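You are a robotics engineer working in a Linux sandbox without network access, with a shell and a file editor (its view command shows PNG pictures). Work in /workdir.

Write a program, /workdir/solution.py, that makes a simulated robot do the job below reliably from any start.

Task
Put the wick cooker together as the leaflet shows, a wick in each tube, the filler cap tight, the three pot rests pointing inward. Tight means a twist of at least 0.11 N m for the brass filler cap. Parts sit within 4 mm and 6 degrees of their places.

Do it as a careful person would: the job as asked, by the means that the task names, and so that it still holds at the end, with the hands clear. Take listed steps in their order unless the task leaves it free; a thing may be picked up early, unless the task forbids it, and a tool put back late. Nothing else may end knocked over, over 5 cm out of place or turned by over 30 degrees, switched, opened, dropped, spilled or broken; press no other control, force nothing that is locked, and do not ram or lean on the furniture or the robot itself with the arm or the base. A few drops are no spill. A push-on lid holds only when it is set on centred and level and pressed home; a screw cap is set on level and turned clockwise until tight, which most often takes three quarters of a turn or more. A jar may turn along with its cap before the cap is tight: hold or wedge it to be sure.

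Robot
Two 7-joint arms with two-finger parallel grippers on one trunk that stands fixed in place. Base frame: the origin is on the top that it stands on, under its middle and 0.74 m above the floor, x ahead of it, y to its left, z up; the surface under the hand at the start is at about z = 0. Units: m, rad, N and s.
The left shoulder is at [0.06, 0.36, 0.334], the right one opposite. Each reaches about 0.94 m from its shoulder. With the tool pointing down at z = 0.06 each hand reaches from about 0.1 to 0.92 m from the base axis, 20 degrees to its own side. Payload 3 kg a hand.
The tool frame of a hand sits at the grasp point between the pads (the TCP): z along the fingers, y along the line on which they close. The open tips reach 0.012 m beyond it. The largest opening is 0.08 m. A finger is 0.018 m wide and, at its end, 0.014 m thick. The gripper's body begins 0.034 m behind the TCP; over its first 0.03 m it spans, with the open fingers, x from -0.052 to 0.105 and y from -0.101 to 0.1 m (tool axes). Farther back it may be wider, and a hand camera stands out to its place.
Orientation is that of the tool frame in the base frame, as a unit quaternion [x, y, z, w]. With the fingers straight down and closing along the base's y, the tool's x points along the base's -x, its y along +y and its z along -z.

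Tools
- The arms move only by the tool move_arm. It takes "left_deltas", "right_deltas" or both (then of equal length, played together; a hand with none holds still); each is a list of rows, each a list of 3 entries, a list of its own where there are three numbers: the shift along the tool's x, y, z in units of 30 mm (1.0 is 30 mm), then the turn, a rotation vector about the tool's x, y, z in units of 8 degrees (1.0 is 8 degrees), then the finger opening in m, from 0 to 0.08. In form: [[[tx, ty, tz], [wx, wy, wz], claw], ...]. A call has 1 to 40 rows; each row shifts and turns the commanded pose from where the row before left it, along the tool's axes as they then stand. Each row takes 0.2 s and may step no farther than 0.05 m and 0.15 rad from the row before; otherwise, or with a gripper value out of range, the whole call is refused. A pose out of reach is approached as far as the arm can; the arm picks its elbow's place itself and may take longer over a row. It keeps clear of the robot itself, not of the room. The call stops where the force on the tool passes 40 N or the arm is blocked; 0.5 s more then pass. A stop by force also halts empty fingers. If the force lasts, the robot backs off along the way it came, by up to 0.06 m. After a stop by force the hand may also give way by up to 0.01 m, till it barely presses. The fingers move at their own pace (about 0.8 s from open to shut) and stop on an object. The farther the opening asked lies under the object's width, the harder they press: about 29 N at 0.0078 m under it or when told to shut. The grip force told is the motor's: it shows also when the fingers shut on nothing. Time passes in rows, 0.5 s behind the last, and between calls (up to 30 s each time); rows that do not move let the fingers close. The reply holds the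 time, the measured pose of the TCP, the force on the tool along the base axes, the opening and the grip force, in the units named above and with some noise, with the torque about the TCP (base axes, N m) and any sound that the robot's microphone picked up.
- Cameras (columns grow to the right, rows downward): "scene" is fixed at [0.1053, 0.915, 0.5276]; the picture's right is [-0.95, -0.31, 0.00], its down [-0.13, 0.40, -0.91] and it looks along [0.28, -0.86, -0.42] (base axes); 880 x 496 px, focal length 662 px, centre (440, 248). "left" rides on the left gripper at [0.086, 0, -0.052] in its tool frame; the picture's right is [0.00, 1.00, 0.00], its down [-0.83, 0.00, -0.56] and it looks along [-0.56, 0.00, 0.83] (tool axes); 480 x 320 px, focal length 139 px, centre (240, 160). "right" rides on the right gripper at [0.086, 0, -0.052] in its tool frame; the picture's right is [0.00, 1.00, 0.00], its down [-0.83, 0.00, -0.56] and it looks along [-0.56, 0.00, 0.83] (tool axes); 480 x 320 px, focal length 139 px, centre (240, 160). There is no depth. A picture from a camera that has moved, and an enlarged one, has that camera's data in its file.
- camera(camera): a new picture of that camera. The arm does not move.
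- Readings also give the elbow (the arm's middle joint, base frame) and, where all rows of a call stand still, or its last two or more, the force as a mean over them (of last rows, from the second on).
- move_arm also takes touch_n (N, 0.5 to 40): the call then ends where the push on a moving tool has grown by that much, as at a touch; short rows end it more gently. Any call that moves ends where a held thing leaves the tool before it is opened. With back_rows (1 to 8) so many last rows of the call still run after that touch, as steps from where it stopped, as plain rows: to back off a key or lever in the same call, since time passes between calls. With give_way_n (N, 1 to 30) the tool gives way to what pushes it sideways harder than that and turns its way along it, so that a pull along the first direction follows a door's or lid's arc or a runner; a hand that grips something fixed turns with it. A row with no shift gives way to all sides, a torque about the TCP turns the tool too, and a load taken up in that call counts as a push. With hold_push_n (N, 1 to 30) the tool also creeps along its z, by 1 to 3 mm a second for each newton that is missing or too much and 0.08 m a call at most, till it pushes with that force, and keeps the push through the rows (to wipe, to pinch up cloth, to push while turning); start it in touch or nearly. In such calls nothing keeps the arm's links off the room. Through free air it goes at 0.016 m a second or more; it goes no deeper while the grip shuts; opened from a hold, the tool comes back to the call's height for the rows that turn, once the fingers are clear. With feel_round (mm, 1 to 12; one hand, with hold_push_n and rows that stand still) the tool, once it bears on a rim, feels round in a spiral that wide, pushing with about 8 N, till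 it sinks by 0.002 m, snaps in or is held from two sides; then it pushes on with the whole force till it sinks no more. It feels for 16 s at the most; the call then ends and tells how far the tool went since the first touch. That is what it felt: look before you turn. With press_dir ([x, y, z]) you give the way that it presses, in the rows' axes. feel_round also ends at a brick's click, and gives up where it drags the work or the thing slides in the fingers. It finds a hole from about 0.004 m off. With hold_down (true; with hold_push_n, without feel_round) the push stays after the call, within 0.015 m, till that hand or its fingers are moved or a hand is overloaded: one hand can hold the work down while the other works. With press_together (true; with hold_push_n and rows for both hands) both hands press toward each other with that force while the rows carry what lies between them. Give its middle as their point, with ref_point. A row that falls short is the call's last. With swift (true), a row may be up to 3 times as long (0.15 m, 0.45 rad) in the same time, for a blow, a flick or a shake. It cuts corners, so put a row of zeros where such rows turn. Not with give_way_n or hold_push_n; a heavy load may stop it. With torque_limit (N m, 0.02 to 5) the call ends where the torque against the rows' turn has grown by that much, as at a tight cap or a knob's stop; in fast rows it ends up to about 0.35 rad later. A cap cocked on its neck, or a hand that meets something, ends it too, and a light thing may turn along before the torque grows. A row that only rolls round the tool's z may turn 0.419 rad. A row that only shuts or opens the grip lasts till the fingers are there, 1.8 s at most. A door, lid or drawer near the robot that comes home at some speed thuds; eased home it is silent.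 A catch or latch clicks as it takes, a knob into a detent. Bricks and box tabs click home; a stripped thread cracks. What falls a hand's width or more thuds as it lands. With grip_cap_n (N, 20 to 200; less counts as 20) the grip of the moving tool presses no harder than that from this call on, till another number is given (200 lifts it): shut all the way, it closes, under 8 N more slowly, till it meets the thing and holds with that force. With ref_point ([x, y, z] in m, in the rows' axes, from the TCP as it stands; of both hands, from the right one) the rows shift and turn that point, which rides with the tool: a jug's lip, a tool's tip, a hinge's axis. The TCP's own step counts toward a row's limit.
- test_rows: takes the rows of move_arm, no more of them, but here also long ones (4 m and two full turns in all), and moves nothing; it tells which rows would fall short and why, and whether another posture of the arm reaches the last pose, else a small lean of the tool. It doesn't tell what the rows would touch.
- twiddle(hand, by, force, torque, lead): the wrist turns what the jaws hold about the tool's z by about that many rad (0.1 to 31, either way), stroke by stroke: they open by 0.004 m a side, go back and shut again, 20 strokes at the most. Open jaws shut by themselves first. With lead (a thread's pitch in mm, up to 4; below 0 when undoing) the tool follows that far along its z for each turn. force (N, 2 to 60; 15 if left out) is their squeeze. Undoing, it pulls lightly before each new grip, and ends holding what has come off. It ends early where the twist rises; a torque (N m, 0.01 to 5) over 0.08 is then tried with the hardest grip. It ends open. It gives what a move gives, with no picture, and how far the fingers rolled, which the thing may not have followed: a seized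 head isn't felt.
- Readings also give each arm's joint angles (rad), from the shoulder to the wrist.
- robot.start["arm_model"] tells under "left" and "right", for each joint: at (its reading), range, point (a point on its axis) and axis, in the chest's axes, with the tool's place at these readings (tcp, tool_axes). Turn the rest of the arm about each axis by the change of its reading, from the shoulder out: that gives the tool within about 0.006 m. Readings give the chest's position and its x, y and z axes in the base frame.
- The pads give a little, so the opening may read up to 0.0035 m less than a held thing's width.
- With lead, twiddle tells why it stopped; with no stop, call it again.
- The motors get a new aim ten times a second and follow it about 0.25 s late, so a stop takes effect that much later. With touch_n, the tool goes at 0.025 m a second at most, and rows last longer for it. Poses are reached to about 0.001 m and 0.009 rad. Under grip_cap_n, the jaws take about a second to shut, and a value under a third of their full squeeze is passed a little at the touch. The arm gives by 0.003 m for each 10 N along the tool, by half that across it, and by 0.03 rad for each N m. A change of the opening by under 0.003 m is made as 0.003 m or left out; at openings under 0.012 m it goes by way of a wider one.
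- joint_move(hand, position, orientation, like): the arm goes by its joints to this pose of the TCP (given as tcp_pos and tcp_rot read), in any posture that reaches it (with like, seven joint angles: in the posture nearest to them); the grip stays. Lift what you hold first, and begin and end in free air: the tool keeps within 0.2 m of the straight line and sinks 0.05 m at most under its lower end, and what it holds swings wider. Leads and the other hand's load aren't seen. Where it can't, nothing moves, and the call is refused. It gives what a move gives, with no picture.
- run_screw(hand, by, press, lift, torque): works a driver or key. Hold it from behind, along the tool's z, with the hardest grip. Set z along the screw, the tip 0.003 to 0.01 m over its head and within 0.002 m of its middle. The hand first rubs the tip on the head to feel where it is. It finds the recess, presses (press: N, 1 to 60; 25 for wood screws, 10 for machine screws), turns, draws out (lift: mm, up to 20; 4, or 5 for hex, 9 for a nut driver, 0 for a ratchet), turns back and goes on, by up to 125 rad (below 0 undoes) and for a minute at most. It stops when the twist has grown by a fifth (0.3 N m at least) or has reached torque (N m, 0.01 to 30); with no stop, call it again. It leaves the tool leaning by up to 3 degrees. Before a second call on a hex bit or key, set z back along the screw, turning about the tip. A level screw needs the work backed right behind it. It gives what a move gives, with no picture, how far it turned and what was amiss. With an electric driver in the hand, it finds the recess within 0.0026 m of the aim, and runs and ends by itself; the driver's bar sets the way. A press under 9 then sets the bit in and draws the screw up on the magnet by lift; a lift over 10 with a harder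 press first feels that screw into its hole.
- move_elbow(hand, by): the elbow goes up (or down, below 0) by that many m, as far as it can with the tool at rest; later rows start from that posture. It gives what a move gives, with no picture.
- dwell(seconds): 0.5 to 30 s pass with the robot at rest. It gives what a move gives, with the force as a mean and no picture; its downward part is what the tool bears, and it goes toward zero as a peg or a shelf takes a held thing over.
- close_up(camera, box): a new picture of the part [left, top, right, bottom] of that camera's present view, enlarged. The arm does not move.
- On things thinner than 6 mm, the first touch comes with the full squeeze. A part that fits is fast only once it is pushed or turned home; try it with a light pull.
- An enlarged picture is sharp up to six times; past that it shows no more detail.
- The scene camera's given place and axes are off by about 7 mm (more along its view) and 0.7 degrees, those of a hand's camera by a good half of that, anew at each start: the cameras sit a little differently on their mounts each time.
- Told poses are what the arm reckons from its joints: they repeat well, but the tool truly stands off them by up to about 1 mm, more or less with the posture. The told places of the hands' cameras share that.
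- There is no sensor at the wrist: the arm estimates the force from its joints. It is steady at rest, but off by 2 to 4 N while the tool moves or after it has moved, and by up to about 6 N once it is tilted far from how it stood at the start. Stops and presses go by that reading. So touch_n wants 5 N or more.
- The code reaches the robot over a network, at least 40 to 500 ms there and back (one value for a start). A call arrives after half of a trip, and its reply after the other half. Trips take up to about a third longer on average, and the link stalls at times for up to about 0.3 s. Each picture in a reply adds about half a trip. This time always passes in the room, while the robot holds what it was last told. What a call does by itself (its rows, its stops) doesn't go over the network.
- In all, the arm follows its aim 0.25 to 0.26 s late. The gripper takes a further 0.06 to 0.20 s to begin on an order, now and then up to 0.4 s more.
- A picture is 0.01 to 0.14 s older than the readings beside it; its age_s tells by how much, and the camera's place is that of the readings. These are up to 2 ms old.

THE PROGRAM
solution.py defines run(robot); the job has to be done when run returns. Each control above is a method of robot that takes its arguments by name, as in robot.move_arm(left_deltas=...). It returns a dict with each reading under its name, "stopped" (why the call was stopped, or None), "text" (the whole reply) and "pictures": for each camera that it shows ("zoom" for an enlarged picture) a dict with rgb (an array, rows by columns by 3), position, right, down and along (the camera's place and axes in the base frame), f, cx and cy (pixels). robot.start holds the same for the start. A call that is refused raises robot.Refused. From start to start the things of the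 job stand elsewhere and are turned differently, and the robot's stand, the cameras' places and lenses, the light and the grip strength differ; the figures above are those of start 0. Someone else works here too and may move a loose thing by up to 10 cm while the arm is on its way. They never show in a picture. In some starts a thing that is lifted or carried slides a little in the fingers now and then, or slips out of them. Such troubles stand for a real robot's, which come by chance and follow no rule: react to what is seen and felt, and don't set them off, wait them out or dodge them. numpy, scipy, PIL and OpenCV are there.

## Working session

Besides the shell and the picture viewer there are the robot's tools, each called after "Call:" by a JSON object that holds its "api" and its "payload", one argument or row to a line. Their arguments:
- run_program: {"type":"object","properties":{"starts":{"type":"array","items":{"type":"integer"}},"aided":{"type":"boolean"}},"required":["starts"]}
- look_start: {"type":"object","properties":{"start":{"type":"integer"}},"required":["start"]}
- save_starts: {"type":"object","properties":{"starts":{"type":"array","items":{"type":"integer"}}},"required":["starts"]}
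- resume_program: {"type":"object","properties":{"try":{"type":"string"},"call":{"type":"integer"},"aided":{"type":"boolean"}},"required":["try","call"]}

Start 0 reads:
time_s: 0.0
left_tcp_pos: [0.636, 0.1736, 0.3741]
left_tcp_rot: [-0.001, 1.0, 0.0, 0.0]
left_contact_force: [0.0, 0.0, 0.0]
left_ft_torque: [0.0, 0.0, 0.0]
left_grip_width: 0.0799
left_gripper_force: 0.0
left_joint angles: [0.237, 0.148, 0.082, 1.77, -0.012, 1.223, 0.323]
left_elbow: [0.1829, 0.3229, 0.634]
right_tcp_pos: [0.6085, -0.3092, 0.3429]
right_tcp_rot: [0.0, 1.0, 0.0, 0.0]
right_contact_force: [0.0, 0.0, 0.0]
right_ft_torque: [0.0, 0.0, 0.0]
right_grip_width: 0.0799
right_gripper_force: 0.0
right_joint angles: [0.082, 0.002, 0.009, 2.039, 0.0, 1.101, 0.091]
right_elbow: [0.143, -0.3521, 0.6499]
chest position: [-0.0, 0.0, 0.334]
chest axes: [[1.0, 0.0004, 0.0], [-0.0004, 1.0, 0.0], [0.0, 0.0, 1.0]]
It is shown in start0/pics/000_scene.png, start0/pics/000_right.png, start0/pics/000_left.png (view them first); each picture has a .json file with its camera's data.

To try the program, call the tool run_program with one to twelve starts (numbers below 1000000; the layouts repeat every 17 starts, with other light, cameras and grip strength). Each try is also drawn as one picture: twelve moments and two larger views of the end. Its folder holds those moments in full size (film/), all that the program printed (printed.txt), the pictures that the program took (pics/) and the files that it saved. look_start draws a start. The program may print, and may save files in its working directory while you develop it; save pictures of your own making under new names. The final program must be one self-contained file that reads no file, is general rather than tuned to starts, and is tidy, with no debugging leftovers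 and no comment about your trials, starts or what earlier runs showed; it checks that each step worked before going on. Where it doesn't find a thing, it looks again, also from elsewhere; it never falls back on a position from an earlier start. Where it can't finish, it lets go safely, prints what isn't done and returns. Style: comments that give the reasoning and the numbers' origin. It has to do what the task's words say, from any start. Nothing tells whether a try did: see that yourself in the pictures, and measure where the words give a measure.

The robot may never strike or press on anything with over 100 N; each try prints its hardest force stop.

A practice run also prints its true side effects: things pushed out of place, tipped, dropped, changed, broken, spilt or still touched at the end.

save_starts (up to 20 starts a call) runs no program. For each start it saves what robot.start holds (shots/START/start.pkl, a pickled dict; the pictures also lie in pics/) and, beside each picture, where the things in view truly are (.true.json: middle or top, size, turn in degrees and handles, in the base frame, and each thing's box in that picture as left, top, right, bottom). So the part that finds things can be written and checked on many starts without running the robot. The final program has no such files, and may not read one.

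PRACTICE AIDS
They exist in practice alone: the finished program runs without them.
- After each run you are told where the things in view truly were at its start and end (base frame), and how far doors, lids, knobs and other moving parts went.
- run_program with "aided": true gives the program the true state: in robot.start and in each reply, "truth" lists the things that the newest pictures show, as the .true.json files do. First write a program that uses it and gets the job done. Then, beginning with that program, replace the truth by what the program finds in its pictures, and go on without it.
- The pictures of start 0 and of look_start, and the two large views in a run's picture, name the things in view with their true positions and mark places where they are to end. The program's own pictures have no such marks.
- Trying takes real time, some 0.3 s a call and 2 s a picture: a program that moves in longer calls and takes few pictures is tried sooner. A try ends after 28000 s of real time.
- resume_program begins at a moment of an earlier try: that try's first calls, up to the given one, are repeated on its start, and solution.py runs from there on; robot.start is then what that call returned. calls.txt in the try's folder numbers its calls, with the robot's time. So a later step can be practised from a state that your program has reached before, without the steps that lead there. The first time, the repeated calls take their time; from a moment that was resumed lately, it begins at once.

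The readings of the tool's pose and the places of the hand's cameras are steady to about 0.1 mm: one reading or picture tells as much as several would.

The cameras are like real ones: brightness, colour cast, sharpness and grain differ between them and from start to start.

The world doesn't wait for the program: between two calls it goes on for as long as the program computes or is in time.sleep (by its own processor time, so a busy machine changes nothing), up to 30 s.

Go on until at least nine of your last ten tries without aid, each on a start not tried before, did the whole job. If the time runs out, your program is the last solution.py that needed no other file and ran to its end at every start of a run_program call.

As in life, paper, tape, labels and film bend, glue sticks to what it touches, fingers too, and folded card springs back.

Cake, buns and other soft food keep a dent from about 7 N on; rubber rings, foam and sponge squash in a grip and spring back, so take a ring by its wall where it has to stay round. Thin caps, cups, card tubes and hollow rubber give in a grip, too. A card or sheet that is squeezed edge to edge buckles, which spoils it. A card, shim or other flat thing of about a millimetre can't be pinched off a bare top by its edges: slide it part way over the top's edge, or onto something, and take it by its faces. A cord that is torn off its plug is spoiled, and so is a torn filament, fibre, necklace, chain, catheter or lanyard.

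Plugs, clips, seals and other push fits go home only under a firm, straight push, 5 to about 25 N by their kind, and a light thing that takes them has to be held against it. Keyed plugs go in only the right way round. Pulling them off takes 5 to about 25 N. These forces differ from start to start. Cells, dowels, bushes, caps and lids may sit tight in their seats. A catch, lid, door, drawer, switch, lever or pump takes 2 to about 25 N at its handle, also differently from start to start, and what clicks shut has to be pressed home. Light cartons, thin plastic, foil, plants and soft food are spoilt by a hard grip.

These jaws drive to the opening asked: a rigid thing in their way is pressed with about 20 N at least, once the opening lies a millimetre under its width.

```bash
cd /workdir; ls -laR . | head -50; cat start0/pics/*.json; nproc; free -g; python3 -V
```

```text
.:
total 16
drwxr-xr-x  4 agent agent 4096 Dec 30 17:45 .
drwxr-xr-x 22 root  root  4096 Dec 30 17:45 ..
drwxr-xr-x  2 agent agent 4096 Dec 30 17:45 pics
drwxr-xr-x  3 agent agent 4096 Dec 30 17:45 start0

./pics:
total 8
drwxr-xr-x 2 agent agent 4096 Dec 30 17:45 .
drwxr-xr-x 4 agent agent 4096 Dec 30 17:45 ..

./start0:
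total 12
drwxr-xr-x 3 agent agent 4096 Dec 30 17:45 .
drwxr-xr-x 4 agent agent 4096 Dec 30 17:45 ..
drwxr-xr-x 2 agent agent 4096 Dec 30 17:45 pics

./start0/pics:
total 944
drwxr-xr-x 2 agent agent   4096 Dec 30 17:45 .
drwxr-xr-x 3 agent agent   4096 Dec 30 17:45 ..
-rw-r--r-- 1 agent agent    197 Jan  1  1970 000_left.json
-rw-r--r-- 1 agent agent 225816 Jan  1  1970 000_left.png
-rw-r--r-- 1 agent agent    194 Jan  1  1970 000_right.json
-rw-r--r-- 1 agent agent 231214 Jan  1  1970 000_right.png
-rw-r--r-- 1 agent agent    198 Jan  1  1970 000_scene.json
-rw-r--r-- 1 agent agent 480181 Jan  1  1970 000_scene.png
{"position": [0.5496, 0.1742, 0.4265], "right": [0.0005, 1.0, -0.0002], "down": [0.8267, -0.0003, 0.5626], "along": [0.5626, -0.0004, -0.8266], "f": 139.2, "cx": 240.0, "cy": 160.0, "age_s": 0.021}{"position": [0.5219, -0.3088, 0.3957], "right": [0.0008, 1.0, 0.0], "down": [0.8268, -0.0007, 0.5624], "along": [0.5624, -0.0004, -0.8268], "f": 139.2, "cx": 240.0, "cy": 160.0, "age_s": 0.034}{"position": [0.1053, 0.915, 0.5276], "right": [-0.9497, -0.3132, 0.0], "down": [-0.1311, 0.3976, -0.9081], "along": [0.2844, -0.8624, -0.4187], "f": 661.6, "cx": 440.0, "cy": 248.0, "age_s": 0.111}2
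               total        used        free      shared  buff/cache   available
Mem:               3           0           3           0           0           3
Swap:              0           0           0
Python 3.13.15
```

View /workdir/start0/pics/000_scene.png

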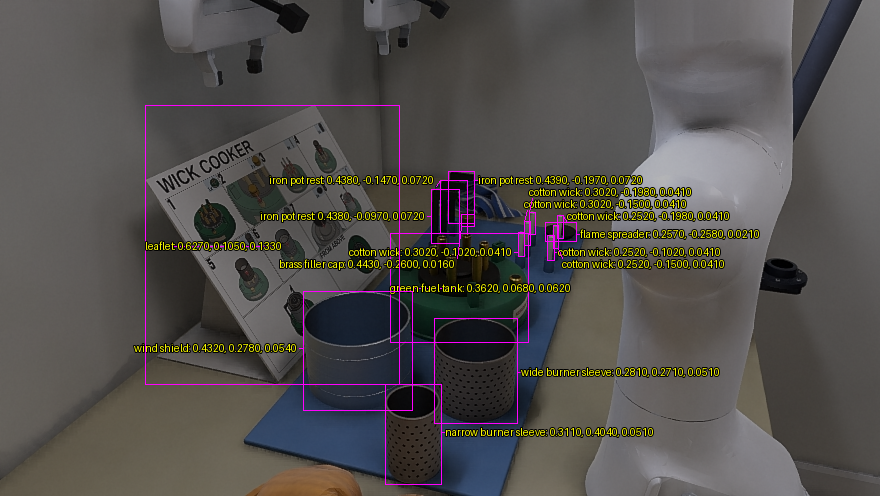

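View /workdir/start0/pics/000_left.png

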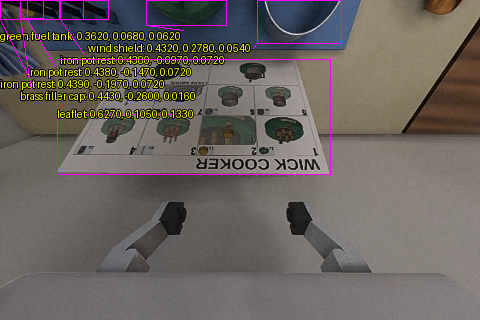

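View /workdir/start0/pics/000_right.png

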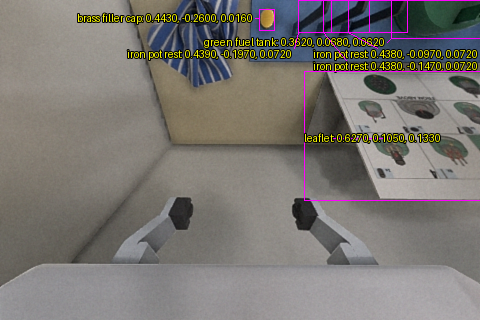

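Call:
{"api": "save_starts", "payload": {
  "starts": [0,1,2,3,4,5,6,7,8,9,10,11,12,13,14,15,16]
}}

```text
shots/0: start.pkl, pics/000_scene.true.json, pics/000_right.true.json, pics/000_left.true.json
shots/1: start.pkl, pics/000_scene.true.json, pics/000_right.true.json, pics/000_left.true.json
shots/2: start.pkl, pics/000_scene.true.json, pics/000_right.true.json, pics/000_left.true.json
shots/3: start.pkl, pics/000_scene.true.json, pics/000_right.true.json, pics/000_left.true.json
shots/4: start.pkl, pics/000_scene.true.json, pics/000_right.true.json, pics/000_left.true.json
shots/5: start.pkl, pics/000_scene.true.json, pics/000_right.true.json, pics/000_left.true.json
shots/6: start.pkl, pics/000_scene.true.json, pics/000_right.true.json, pics/000_left.true.json
shots/7: start.pkl, pics/000_scene.true.json, pics/000_right.true.json, pics/000_left.true.json
shots/8: start.pkl, pics/000_scene.true.json, pics/000_right.true.json, pics/000_left.true.json
shots/9: start.pkl, pics/000_scene.true.json, pics/000_right.true.json, pics/000_left.true.json
shots/10: start.pkl, pics/000_scene.true.json, pics/000_right.true.json, pics/000_left.true.json
shots/11: start.pkl, pics/000_scene.true.json, pics/000_right.true.json, pics/000_left.true.json
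shots/12: start.pkl, pics/000_scene.true.json, pics/000_right.true.json, pics/000_left.true.json
shots/13: start.pkl, pics/000_scene.true.json, pics/000_right.true.json, pics/000_left.true.json
shots/14: start.pkl, pics/000_scene.true.json, pics/000_right.true.json, pics/000_left.true.json
shots/15: start.pkl, pics/000_scene.true.json, pics/000_right.true.json, pics/000_left.true.json
shots/16: start.pkl, pics/000_scene.true.json, pics/000_right.true.json, pics/000_left.true.json
```

```bash
cd /workdir; ls -R shots/0; cat shots/0/pics/000_scene.true.json; python3 -c "
import pickle
s=pickle.load(open('shots/0/start.pkl','rb'))
for k,v in s.items():
    if k=='pictures':
        for c,p in v.items(): print(c,{a:(b if a!='rgb' else b.shape) for a,b in p.items()})
    else: print(k,':',v)
"; pip list 2>/dev/null
```

```text
shots/0:
pics
start.pkl

shots/0/pics:
000_left.json
000_left.png
000_left.true.json
000_right.json
000_right.png
000_right.true.json
000_scene.json
000_scene.png
000_scene.true.json
{"time_s": 0.0, "things": [{"name": "green fuel tank", "centre": [0.362, 0.068, 0.062], "size": [0.212, 0.212, 0.108], "yaw": -90.0, "tilt": 0, "foot_top_z": [0.008, 0.116], "box": [390, 233, 528, 342]}, {"name": "cotton wick", "centre": [0.252, -0.102, 0.041], "size": [0.009, 0.009, 0.066], "yaw": -90.0, "tilt": 0, "foot_top_z": [0.008, 0.074], "box": [547, 235, 554, 260]}, {"name": "cotton wick", "centre": [0.252, -0.15, 0.041], "size": [0.009, 0.009, 0.066], "yaw": -90.0, "tilt": 0, "foot_top_z": [0.008, 0.074], "box": [553, 225, 558, 248]}, {"name": "cotton wick", "centre": [0.252, -0.198, 0.041], "size": [0.009, 0.009, 0.066], "yaw": -90.0, "tilt": 0, "foot_top_z": [0.008, 0.074], "box": [557, 215, 563, 238]}, {"name": "cotton wick", "centre": [0.302, -0.102, 0.041],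 "size": [0.009, 0.009, 0.066], "yaw": -90.0, "tilt": 0, "foot_top_z": [0.008, 0.074], "box": [518, 232, 524, 256]}, {"name": "cotton wick", "centre": [0.302, -0.15, 0.041], "size": [0.009, 0.009, 0.066], "yaw": -90.0, "tilt": 0, "foot_top_z": [0.008, 0.074], "box": [524, 221, 530, 245]}, {"name": "cotton wick", "centre": [0.302, -0.198, 0.041], "size": [0.009, 0.009, 0.066], "yaw": -90.0, "tilt": 0, "foot_top_z": [0.008, 0.074], "box": [529, 212, 535, 234]}, {"name": "narrow burner sleeve", "centre": [0.311, 0.404, 0.051], "size": [0.058, 0.058, 0.085], "yaw": -13.0, "tilt": 0, "foot_top_z": [0.008, 0.093], "box": [385, 384, 441, 484]}, {"name": "wide burner sleeve", "centre": [0.281, 0.271, 0.051], "size": [0.099, 0.099, 0.085], "yaw": 110.0, "tilt": 0, "foot_top_z": [0.008, 0.093], "box": [434, 318, 517, 423]}, {"name": "wind shield", "centre": [0.432, 0.278, 0.054], "size": [0.133, 0.133, 0.092], "yaw": -90.0, "tilt": 0, "foot_top_z": [0.008, 0.1], "box": [303, 291, 412, 410]}, {"name": "flame spreader", "centre": [0.257, -0.258, 0.021], "size": [0.06, 0.06, 0.026], "yaw": -87.0, "tilt": 0, "foot_top_z": [0.008, 0.034], "box": [545, 222, 576, 241]}, {"name": "iron pot rest", "centre": [0.438, -0.097, 0.072], "size": [0.046, 0.005, 0.128], "yaw": 0.0, "tilt": 1, "foot_top_z": [0.007, 0.136], "box": [431, 189, 459, 243]}, {"name": "iron pot rest", "centre": [0.438, -0.147, 0.072], "size": [0.046, 0.005, 0.128], "yaw": 0.0, "tilt": 1, "foot_top_z": [0.007, 0.136], "box": [440, 180, 467, 233]}, {"name": "iron pot rest", "centre": [0.439, -0.197, 0.072], "size": [0.046, 0.005, 0.128], "yaw": 0.0, "tilt": 1, "foot_top_z": [0.007, 0.136], "box": [448, 171, 474, 223]}, {"name": "brass filler cap", "centre": [0.443, -0.26, 0.016], "size": [0.027, 0.027, 0.016], "yaw": 75.0, "tilt":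 0, "foot_top_z": [0.008, 0.024], "box": [461, 214, 474, 226]}, {"name": "leaflet", "centre": [0.627, 0.105, 0.133], "size": [0.42, 0.193, 0.265], "yaw": -90.0, "tilt": 0, "foot_top_z": [0.0, 0.265], "box": [145, 105, 399, 384]}]}stopped : None
text : time_s: 0.0
left_tcp_pos: [0.636, 0.1736, 0.3741]
left_tcp_rot: [-0.001, 1.0, 0.0, 0.0]
left_contact_force: [0.0, 0.0, 0.0]
left_ft_torque: [0.0, 0.0, 0.0]
left_grip_width: 0.0799
left_gripper_force: 0.0
left_joint angles: [0.237, 0.148, 0.082, 1.77, -0.012, 1.223, 0.323]
left_elbow: [0.1829, 0.3229, 0.634]
right_tcp_pos: [0.6085, -0.3092, 0.3429]
right_tcp_rot: [0.0, 1.0, 0.0, 0.0]
right_contact_force: [0.0, 0.0, 0.0]
right_ft_torque: [0.0, 0.0, 0.0]
right_grip_width: 0.0799
right_gripper_force: 0.0
right_joint angles: [0.082, 0.002, 0.009, 2.039, 0.0, 1.101, 0.091]
right_elbow: [0.143, -0.3521, 0.6499]
chest position: [-0.0, 0.0, 0.334]
chest axes: [[1.0, 0.0004, 0.0], [-0.0004, 1.0, 0.0], [0.0, 0.0, 1.0]]
time_s : 0.0
left_tcp_pos : [0.636, 0.1736, 0.3741]
left_tcp_rot : [-0.001, 1.0, 0.0, 0.0]
left_contact_force : [0.0, 0.0, 0.0]
left_ft_torque : [0.0, 0.0, 0.0]
left_grip_width : 0.0799
left_gripper_force : 0.0
left_joint angles : [0.237, 0.148, 0.082, 1.77, -0.012, 1.223, 0.323]
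left_elbow : [0.1829, 0.3229, 0.634]
right_tcp_pos : [0.6085, -0.3092, 0.3429]
right_tcp_rot : [0.0, 1.0, 0.0, 0.0]
right_contact_force : [0.0, 0.0, 0.0]
right_ft_torque : [0.0, 0.0, 0.0]
right_grip_width : 0.0799
right_gripper_force : 0.0
right_joint angles : [0.082, 0.002, 0.009, 2.039, 0.0, 1.101, 0.091]
right_elbow : [0.143, -0.3521, 0.6499]
chest position : [-0.0, 0.0, 0.334]
chest axes : [[1.0, 0.0004, 0.0], [-0.0004, 1.0, 0.0], [0.0, 0.0, 1.0]]
scene {'position': array([0.1053, 0.915 , 0.5276]), 'right': array([-0.9497, -0.3132,  0.    ]), 'down': array([-0.1311,  0.3976, -0.9081]), 'along': array([ 0.2844, -0.8624, -0.4187]), 'f': 661.6, 'cx': 440.0, 'cy': 248.0, 'age_s': 0.111, 'rgb': (496, 880, 3)}
right {'position': array([ 0.5219, -0.3088,  0.3957]), 'right': array([8.e-04, 1.e+00, 0.e+00]), 'down': array([ 8.268e-01, -7.000e-04,  5.624e-01]), 'along': array([ 5.624e-01, -4.000e-04, -8.268e-01]), 'f': 139.2, 'cx': 240.0, 'cy': 160.0, 'age_s': 0.034, 'rgb': (320, 480, 3)}
left {'position': array([0.5496, 0.1742, 0.4265]), 'right': array([ 5.e-04,  1.e+00, -2.e-04]), 'down': array([ 8.267e-01, -3.000e-04,  5.626e-01]), 'along': array([ 5.626e-01, -4.000e-04, -8.266e-01]), 'f': 139.2, 'cx': 240.0, 'cy': 160.0, 'age_s': 0.021, 'rgb': (320, 480, 3)}
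arm_model : {'left': {'at': [0.23684, 0.1487, 0.08203, 1.76994, -0.01274, 1.22313, 0.32289], 'range': [[-2.86234, 2.86234], [-1.72788, 1.72788], [-2.86234, 2.86234], [0.10472, 3.03687], [-2.86234, 2.86234], [-0.57596, 3.12414], [-3.64774, 2.07694]], 'point': [[0.06, 0.36, 0.0], [0.06, 0.36, 0.0], [0.1055, 0.349, 0.3125], [0.183, 0.3234, 0.3004], [0.5524, 0.2011, 0.2472], [0.5524, 0.2011, 0.2472], [0.6359, 0.1732, 0.1402]], 'axis': [[0.0, 0.0, -1.0], [0.2346, 0.9721, 0.0], [-0.1441, 0.0348, -0.989], [0.3126, 0.9498, -0.0122], [-0.8918, 0.2979, 0.3404], [0.3167, 0.9485, -0.0002], [-0.0001, 0.0003, 1.0]], 'slides': [False, False, False, False, False, False, False], 'tcp': [0.6359, 0.1732, 0.0402], 'tool_axes': [[-1.0, -0.0006, -0.0001], [-0.0006, 1.0, -0.0003], [0.0001, -0.0003, -1.0]]}, 'right': {'at': [0.08221, 0.00175, 0.0096, 2.0382, 0.0, 1.10218, 0.09146], 'range': [[-2.86234, 2.86234], [-1.72788, 1.72788], [-2.86234, 2.86234], [0.10472, 3.03687], [-2.86234, 2.86234], [-0.57596, 3.12414], [-3.64774, 2.07694]], 'point': [[0.06, -0.36, 0.0], [0.06, -0.36, 0.0], [0.0605, -0.36, 0.316], [0.1427, -0.3524, 0.3159], [0.5209, -0.3176, 0.2159], [0.5209, -0.3176, 0.2159], [0.6085, -0.3096, 0.1089]], 'axis': [[0.0, 0.0, 1.0], [-0.0821, 0.9966, 0.0], [0.0017, 0.0001, 1.0], [-0.0916, 0.9958, 0.0], [0.8883, 0.0817, -0.452], [-0.0916, 0.9958, 0.0], [-0.0003, 0.0, -1.0]], 'slides': [False, False, False, False, False, False, False], 'tcp': [0.6085, -0.3096, 0.0089], 'tool_axes': [[-1.0, -0.0002, 0.0003], [-0.0002, 1.0, 0.0], [-0.0003, 0.0, -1.0]]}}
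```

```bash
cd /workdir; python3 -c "
import json,pickle
for s in range(17):
    print('== start',s)
    st=pickle.load(open(f'shots/{s}/start.pkl','rb'))
    print('  L',st['left_tcp_pos'],'R',st['right_tcp_pos'],'chest',st['chest position'],st['chest axes'][0], 'scene',st['pictures']['scene']['position'],st['pictures']['scene']['f'],st['pictures']['left']['f'],st['pictures']['right']['f'])
    seen={}
    for c in ['scene','left','right']:
        for t in json.load(open(f'shots/{s}/pics/000_{c}.true.json'))['things']:
            seen[(t['name'],tuple(t['centre']))]=t
    for t in seen.values():
        print('  ',t['name'],t['centre'],t['size'],t['yaw'],t['tilt'],t['foot_top_z'], {k:v for k,v in t.items() if k not in ('name','centre','size','yaw','tilt','foot_top_z','box')} or '')
" > truth_all.txt; head -120 truth_all.txt; python3 -c "import numpy,scipy,cv2,PIL;print(numpy.__version__,scipy.__version__,cv2.__version__,PIL.__version__)"; python3 -c "import matplotlib; print(matplotlib.__version__)"
```

```text
== start 0
  L [0.636, 0.1736, 0.3741] R [0.6085, -0.3092, 0.3429] chest [-0.0, 0.0, 0.334] [1.0, 0.0004, 0.0] scene [0.1053 0.915  0.5276] 661.6 139.2 139.2
   green fuel tank [0.362, 0.068, 0.062] [0.212, 0.212, 0.108] -90.0 0 [0.008, 0.116] 
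   cotton wick [0.252, -0.102, 0.041] [0.009, 0.009, 0.066] -90.0 0 [0.008, 0.074] 
   cotton wick [0.252, -0.15, 0.041] [0.009, 0.009, 0.066] -90.0 0 [0.008, 0.074] 
   cotton wick [0.252, -0.198, 0.041] [0.009, 0.009, 0.066] -90.0 0 [0.008, 0.074] 
   cotton wick [0.302, -0.102, 0.041] [0.009, 0.009, 0.066] -90.0 0 [0.008, 0.074] 
   cotton wick [0.302, -0.15, 0.041] [0.009, 0.009, 0.066] -90.0 0 [0.008, 0.074] 
   cotton wick [0.302, -0.198, 0.041] [0.009, 0.009, 0.066] -90.0 0 [0.008, 0.074] 
   narrow burner sleeve [0.311, 0.404, 0.051] [0.058, 0.058, 0.085] -13.0 0 [0.008, 0.093] 
   wide burner sleeve [0.281, 0.271, 0.051] [0.099, 0.099, 0.085] 110.0 0 [0.008, 0.093] 
   wind shield [0.432, 0.278, 0.054] [0.133, 0.133, 0.092] -90.0 0 [0.008, 0.1] 
   flame spreader [0.257, -0.258, 0.021] [0.06, 0.06, 0.026] -87.0 0 [0.008, 0.034] 
   iron pot rest [0.438, -0.097, 0.072] [0.046, 0.005, 0.128] 0.0 1 [0.007, 0.136] 
   iron pot rest [0.438, -0.147, 0.072] [0.046, 0.005, 0.128] 0.0 1 [0.007, 0.136] 
   iron pot rest [0.439, -0.197, 0.072] [0.046, 0.005, 0.128] 0.0 1 [0.007, 0.136] 
   brass filler cap [0.443, -0.26, 0.016] [0.027, 0.027, 0.016] 75.0 0 [0.008, 0.024] 
   leaflet [0.627, 0.105, 0.133] [0.42, 0.193, 0.265] -90.0 0 [0.0, 0.265] 
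== start 1
  L [0.5457, 0.1223, 0.303] R [0.5178, -0.3384, 0.377] chest [-0.0001, 0.0001, 0.3341] [1.0, 0.0004, 0.0] scene [-0.0266 -0.0064  1.0555] 649.4 139.2 139.2
   green fuel tank [0.333, -0.002, 0.062] [0.212, 0.212, 0.108] 83.0 0 [0.008, 0.116] 
   cotton wick [0.252, -0.152, 0.041] [0.009, 0.009, 0.066] -90.0 0 [0.008, 0.074] 
   cotton wick [0.252, -0.2, 0.041] [0.009, 0.009, 0.066] -90.0 0 [0.008, 0.074] 
   cotton wick [0.252, -0.248, 0.041] [0.009, 0.009, 0.066] -90.0 0 [0.008, 0.074] 
   cotton wick [0.302, -0.152, 0.041] [0.009, 0.009, 0.066] -90.0 0 [0.008, 0.074] 
   cotton wick [0.302, -0.2, 0.041] [0.009, 0.009, 0.066] -90.0 0 [0.008, 0.074] 
   cotton wick [0.302, -0.248, 0.041] [0.009, 0.009, 0.066] -90.0 0 [0.008, 0.074] 
   narrow burner sleeve [0.258, 0.358, 0.051] [0.058, 0.058, 0.085] -170.0 0 [0.008, 0.093] 
   wide burner sleeve [0.094, 0.127, 0.043] [0.099, 0.099, 0.085] 57.0 0 [0.0, 0.085] 
   wind shield [0.432, 0.228, 0.054] [0.133, 0.133, 0.092] -90.0 0 [0.008, 0.1] 
   flame spreader [0.342, -0.304, 0.021] [0.06, 0.06, 0.026] -90.0 0 [0.008, 0.034] 
   iron pot rest [0.438, -0.147, 0.072] [0.046, 0.005, 0.128] 0.0 1 [0.007, 0.136] 
   iron pot rest [0.439, -0.197, 0.072] [0.046, 0.005, 0.128] 0.0 1 [0.007, 0.136] 
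   iron pot rest [0.439, -0.247, 0.072] [0.046, 0.005, 0.128] 0.0 1 [0.007, 0.136] 
   brass filler cap [0.407, -0.347, 0.014] [0.027, 0.027, 0.016] -88.0 33 [0.0, 0.028] 
   leaflet [0.629, -0.002, 0.133] [0.42, 0.193, 0.265] -90.0 0 [0.0, 0.265] 
== start 2
  L [0.5706, 0.0592, 0.3159] R [0.4271, -0.3703, 0.2902] chest [-0.0001, 0.0001, 0.334] [1.0, 0.0, 0.0] scene [-0.0083  0.0823  0.9852] 677.9 139.2 139.2
   green fuel tank [0.362, -0.032, 0.062] [0.212, 0.212, 0.108] -90.0 0 [0.008, 0.116] 
   cotton wick [0.252, -0.202, 0.041] [0.009, 0.009, 0.066] -90.0 0 [0.008, 0.074] 
   cotton wick [0.252, -0.25, 0.041] [0.009, 0.009, 0.066] -90.0 0 [0.008, 0.074] 
   cotton wick [0.252, -0.298, 0.041] [0.009, 0.009, 0.066] -90.0 0 [0.008, 0.074] 
   cotton wick [0.302, -0.202, 0.041] [0.009, 0.009, 0.066] -90.0 0 [0.008, 0.074] 
   cotton wick [0.302, -0.25, 0.041] [0.009, 0.009, 0.066] -90.0 0 [0.008, 0.074] 
   cotton wick [0.302, -0.298, 0.041] [0.009, 0.009, 0.066] -90.0 0 [0.008, 0.074] 
   narrow burner sleeve [0.309, 0.22, 0.051] [0.058, 0.058, 0.085] -39.0 0 [0.008, 0.093] 
   wide burner sleeve [0.166, 0.082, 0.047] [0.099, 0.099, 0.085] 161.0 5 [-0.001, 0.094] 
   wind shield [0.432, 0.178, 0.054] [0.133, 0.133, 0.092] -90.0 0 [0.008, 0.1] 
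   flame spreader [0.259, -0.357, 0.021] [0.06, 0.06, 0.026] -131.0 0 [0.008, 0.034] 
   iron pot rest [0.438, -0.197, 0.072] [0.046, 0.005, 0.128] 0.0 1 [0.007, 0.136] 
   iron pot rest [0.438, -0.247, 0.072] [0.046, 0.005, 0.128] 0.0 1 [0.007, 0.136] 
   iron pot rest [0.438, -0.297, 0.072] [0.046, 0.005, 0.128] 0.0 1 [0.007, 0.136] 
   brass filler cap [0.464, -0.364, 0.016] [0.027, 0.027, 0.016] 166.0 0 [0.008, 0.024] 
   leaflet [0.622, -0.032, 0.133] [0.42, 0.193, 0.265] -90.0 0 [0.0, 0.265] 
== start 3
  L [0.6026, 0.1351, 0.3419] R [0.5885, -0.365, 0.3076] chest [0.0001, -0.0001, 0.3338] [1.0, 0.0, 0.0] scene [ 0.0374 -0.1081  1.0889] 543.9 139.2 139.2
   green fuel tank [0.362, 0.018, 0.062] [0.212, 0.212, 0.108] -90.0 0 [0.008, 0.116] 
   cotton wick [0.252, -0.152, 0.041] [0.009, 0.009, 0.066] -90.0 0 [0.008, 0.074] 
   cotton wick [0.252, -0.2, 0.041] [0.009, 0.009, 0.066] -90.0 0 [0.008, 0.074] 
   cotton wick [0.252, -0.248, 0.041] [0.009, 0.009, 0.066] -90.0 0 [0.008, 0.074] 
   cotton wick [0.302, -0.152, 0.041] [0.009, 0.009, 0.066] -90.0 0 [0.008, 0.074] 
   cotton wick [0.302, -0.2, 0.041] [0.009, 0.009, 0.066] -90.0 0 [0.008, 0.074] 
   cotton wick [0.302, -0.248, 0.041] [0.009, 0.009, 0.066] -90.0 0 [0.008, 0.074] 
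   narrow burner sleeve [0.204, 0.378, 0.047] [0.058, 0.058, 0.085] 148.0 10 [0.0, 0.094] 
   wide burner sleeve [0.144, 0.202, 0.043] [0.099, 0.099, 0.085] -3.0 0 [0.0, 0.085] 
   wind shield [0.38, 0.293, 0.054] [0.133, 0.133, 0.092] -79.0 0 [0.008, 0.1] 
   flame spreader [0.291, -0.339, 0.021] [0.06, 0.06, 0.026] 121.0 0 [0.008, 0.034] 
   iron pot rest [0.438, -0.147, 0.072] [0.046, 0.005, 0.128] 0.0 1 [0.007, 0.136] 
   iron pot rest [0.438, -0.197, 0.072] [0.046, 0.005, 0.128] 0.0 1 [0.007, 0.136] 
   iron pot rest [0.438, -0.247, 0.072] [0.046, 0.005, 0.128] 0.0 1 [0.007, 0.136] 
   brass filler cap [0.459, -0.325, 0.016] [0.027, 0.027, 0.016] 38.0 0 [0.008, 0.024] 
   leaflet [0.635, -0.013, 0.133] [0.42, 0.193, 0.265] -90.0 0 [0.0, 0.265] 
== start 4
  L [0.6124, 0.1446, 0.3551] R [0.6945, -0.3603, 0.2405] chest [0.0002, -0.0002, 0.334] [1.0, 0.0, 0.0] scene [ 0.0492 -0.0466  1.12  ] 583.8 139.2 139.2
   green fuel tank [0.362, 0.018, 0.062] [0.212, 0.212, 0.108] -90.0 0 [0.008, 0.116] 
   cotton wick [0.252, -0.152, 0.041] [0.009, 0.009, 0.066] -90.0 0 [0.008, 0.074] 
   cotton wick [0.252, -0.2, 0.041] [0.009, 0.009, 0.066] -90.0 0 [0.008, 0.074] 
   cotton wick [0.252, -0.248, 0.041] [0.009, 0.009, 0.066] -90.0 0 [0.008, 0.074] 
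   cotton wick [0.302, -0.152, 0.041] [0.009, 0.009, 0.066] -90.0 0 [0.008, 0.074] 
   cotton wick [0.302, -0.2, 0.041] [0.009, 0.009, 0.066] -90.0 0 [0.008, 0.074] 
   cotton wick [0.302, -0.248, 0.041] [0.009, 0.009, 0.066] -90.0 0 [0.008, 0.074] 
   narrow burner sleeve [0.304, 0.39, 0.049] [0.058, 0.058, 0.085] -100.0 16 [-0.001, 0.099] 
   wide burner sleeve [0.184, 0.265, 0.048] [0.099, 0.099, 0.085] 6.0 6 [-0.001, 0.096] 
   wind shield [0.432, 0.228, 0.054] [0.133, 0.133, 0.092] -90.0 0 [0.008, 0.1] 
   flame spreader [0.281, -0.334, 0.021] [0.06, 0.06, 0.026] -1.0 0 [0.008, 0.034] 
   iron pot rest [0.438, -0.147, 0.072] [0.046, 0.005, 0.128] 0.0 1 [0.007, 0.136] 
   iron pot rest [0.438, -0.197, 0.072] [0.046, 0.005, 0.128] 0.0 1 [0.007, 0.136] 
   iron pot rest [0.438, -0.247, 0.072] [0.046, 0.005, 0.128] 0.0 1 [0.007, 0.136] 
   brass filler cap [0.361, -0.303, 0.016] [0.027, 0.027, 0.016] -117.0 0 [0.008, 0.024] 
   leaflet [0.633, 0.014, 0.133] [0.42, 0.193, 0.265] -90.0 0 [0.0, 0.265] 
== start 5
  L [0.5035, 0.1311, 0.3582] R [0.4546, -0.2999, 0.3072] chest [0.0003, -0.0, 0.3338] [1.0, 0.0, 0.0] scene [-0.0402  0.0977  1.0525] 681.4 139.2 139.2
   green fuel tank [0.353, 0.009, 0.062] [0.212, 0.212, 0.108] -22.0 0 [0.008, 0.116] 
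   cotton wick [0.252, -0.152, 0.041] [0.009, 0.009, 0.066] -90.0 0 [0.008, 0.074] 
   cotton wick [0.252, -0.2, 0.041] [0.009, 0.009, 0.066] -90.0 0 [0.008, 0.074] 
   cotton wick [0.252, -0.248, 0.041] [0.009, 0.009, 0.066] -90.0 0 [0.008, 0.074] 
   cotton wick [0.302, -0.152, 0.041] [0.009, 0.009, 0.066] -90.0 0 [0.008, 0.074] 
   cotton wick [0.302, -0.2, 0.041] [0.009, 0.009, 0.066] -90.0 0 [0.008, 0.074] 
   cotton wick [0.302, -0.248, 0.041] [0.009, 0.009, 0.066] -90.0 0 [0.008, 0.074] 
   narrow burner sleeve [0.244, 0.348, 0.051] [0.058, 0.058, 0.085] 10.0 0 [0.008, 0.093] 
   wide burner sleeve [0.272, 0.213, 0.051] [0.099, 0.099, 0.085] -90.0 0 [0.008, 0.093] 
   wind shield [0.443, 0.261, 0.054] [0.133, 0.133, 0.092] -177.0 0 [0.008, 0.1] 
   flame spreader [0.3, -0.313, 0.021] [0.06, 0.06, 0.026] 144.0 0 [0.008, 0.034] 
   iron pot rest [0.438, -0.147, 0.072] [0.046, 0.005, 0.128] 0.0 1 [0.007, 0.136] 
   iron pot rest [0.438, -0.197, 0.072] [0.046, 0.005, 0.128] 0.0 1 [0.007, 0.136] 
   iron pot rest [0.438, -0.247, 0.072] [0.046, 0.005, 0.128] 0.0 1 [0.007, 0.136] 
   brass filler cap [0.522, -0.31, 0.013] [0.027, 0.027, 0.016] 160.0 23 [-0.001, 0.027] 
   leaflet [0.629, 0.044, 0.133] [0.42, 0.193, 0.265] -89.0 0 [0.0, 0.265] 
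== start 6
  L [0.586, 0.0902, 0.3047] R [0.4966, -0.2585, 0.272] chest [-0.0, 0.0, 0.3339] [1.0, 0.0, 0.0] scene [0.0351 0.0074 1.0641] 681.4 139.2 139.2
   green fuel tank [0.362, 0.018, 0.062] [0.212, 0.212, 0.108] -90.0 0 [0.008, 0.116] 
   cotton wick [0.252, -0.152, 0.041] [0.009, 0.009, 0.066] -90.0 0 [0.008, 0.074] 
   cotton wick [0.252, -0.2, 0.041] [0.009, 0.009, 0.066] -90.0 0 [0.008, 0.074] 
   cotton wick [0.252, -0.248, 0.041] [0.009, 0.009, 0.066] -90.0 0 [0.008, 0.074] 
   cotton wick [0.302, -0.152, 0.041] [0.009, 0.009, 0.066] -90.0 0 [0.008, 0.074] 
   cotton wick [0.302, -0.2, 0.041] [0.009, 0.009, 0.066] -90.0 0 [0.008, 0.074] 
   cotton wick [0.302, -0.248, 0.041] [0.009, 0.009, 0.066] -90.0 0 [0.008, 0.074] 
   narrow burner sleeve [0.218, 0.314, 0.051] [0.058, 0.058, 0.085] 25.0 0 [0.008, 0.093] 
   wide burner sleeve [0.069, 0.141, 0.043] [0.099, 0.099, 0.085] -4.0 0 [0.0, 0.085] 
   wind shield [0.414, 0.319, 0.054] [0.133, 0.133, 0.092] 41.0 0 [0.008, 0.1] 
2.3.5 1.16.1 4.12.0 12.3.0Traceback (most recent call last):
  File "<string>", line 12, in <module>
    print('  ',t['name'],t['centre'],t['size'],t['yaw'],t['tilt'],t['foot_top_z'], {k:v for k,v in t.items() if k not in ('name','centre','size','yaw','tilt','foot_top_z','box')} or '')
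                                     ~^^^^^^^^
KeyError: 'size'
Traceback (most recent call last):
  File "<string>", line 1, in <module>
    import matplotlib; print(matplotlib.__version__)
    ^^^^^^^^^^^^^^^^^
ModuleNotFoundError: No module named 'matplotlib'
```

```bash
cd /workdir; mkdir -p v; python3 -c "
from PIL import Image
ims=[Image.open(f'shots/{s}/pics/000_scene.png') for s in range(17)]
for k in range(3):
    W=Image.new('RGB',(880*2,496*3))
    for i,im in enumerate(ims[k*6:k*6+6]): W.paste(im,((i%2)*880,(i//2)*496))
    W.save(f'v/sc{k}.png')
"
```

```text
(no output)
```

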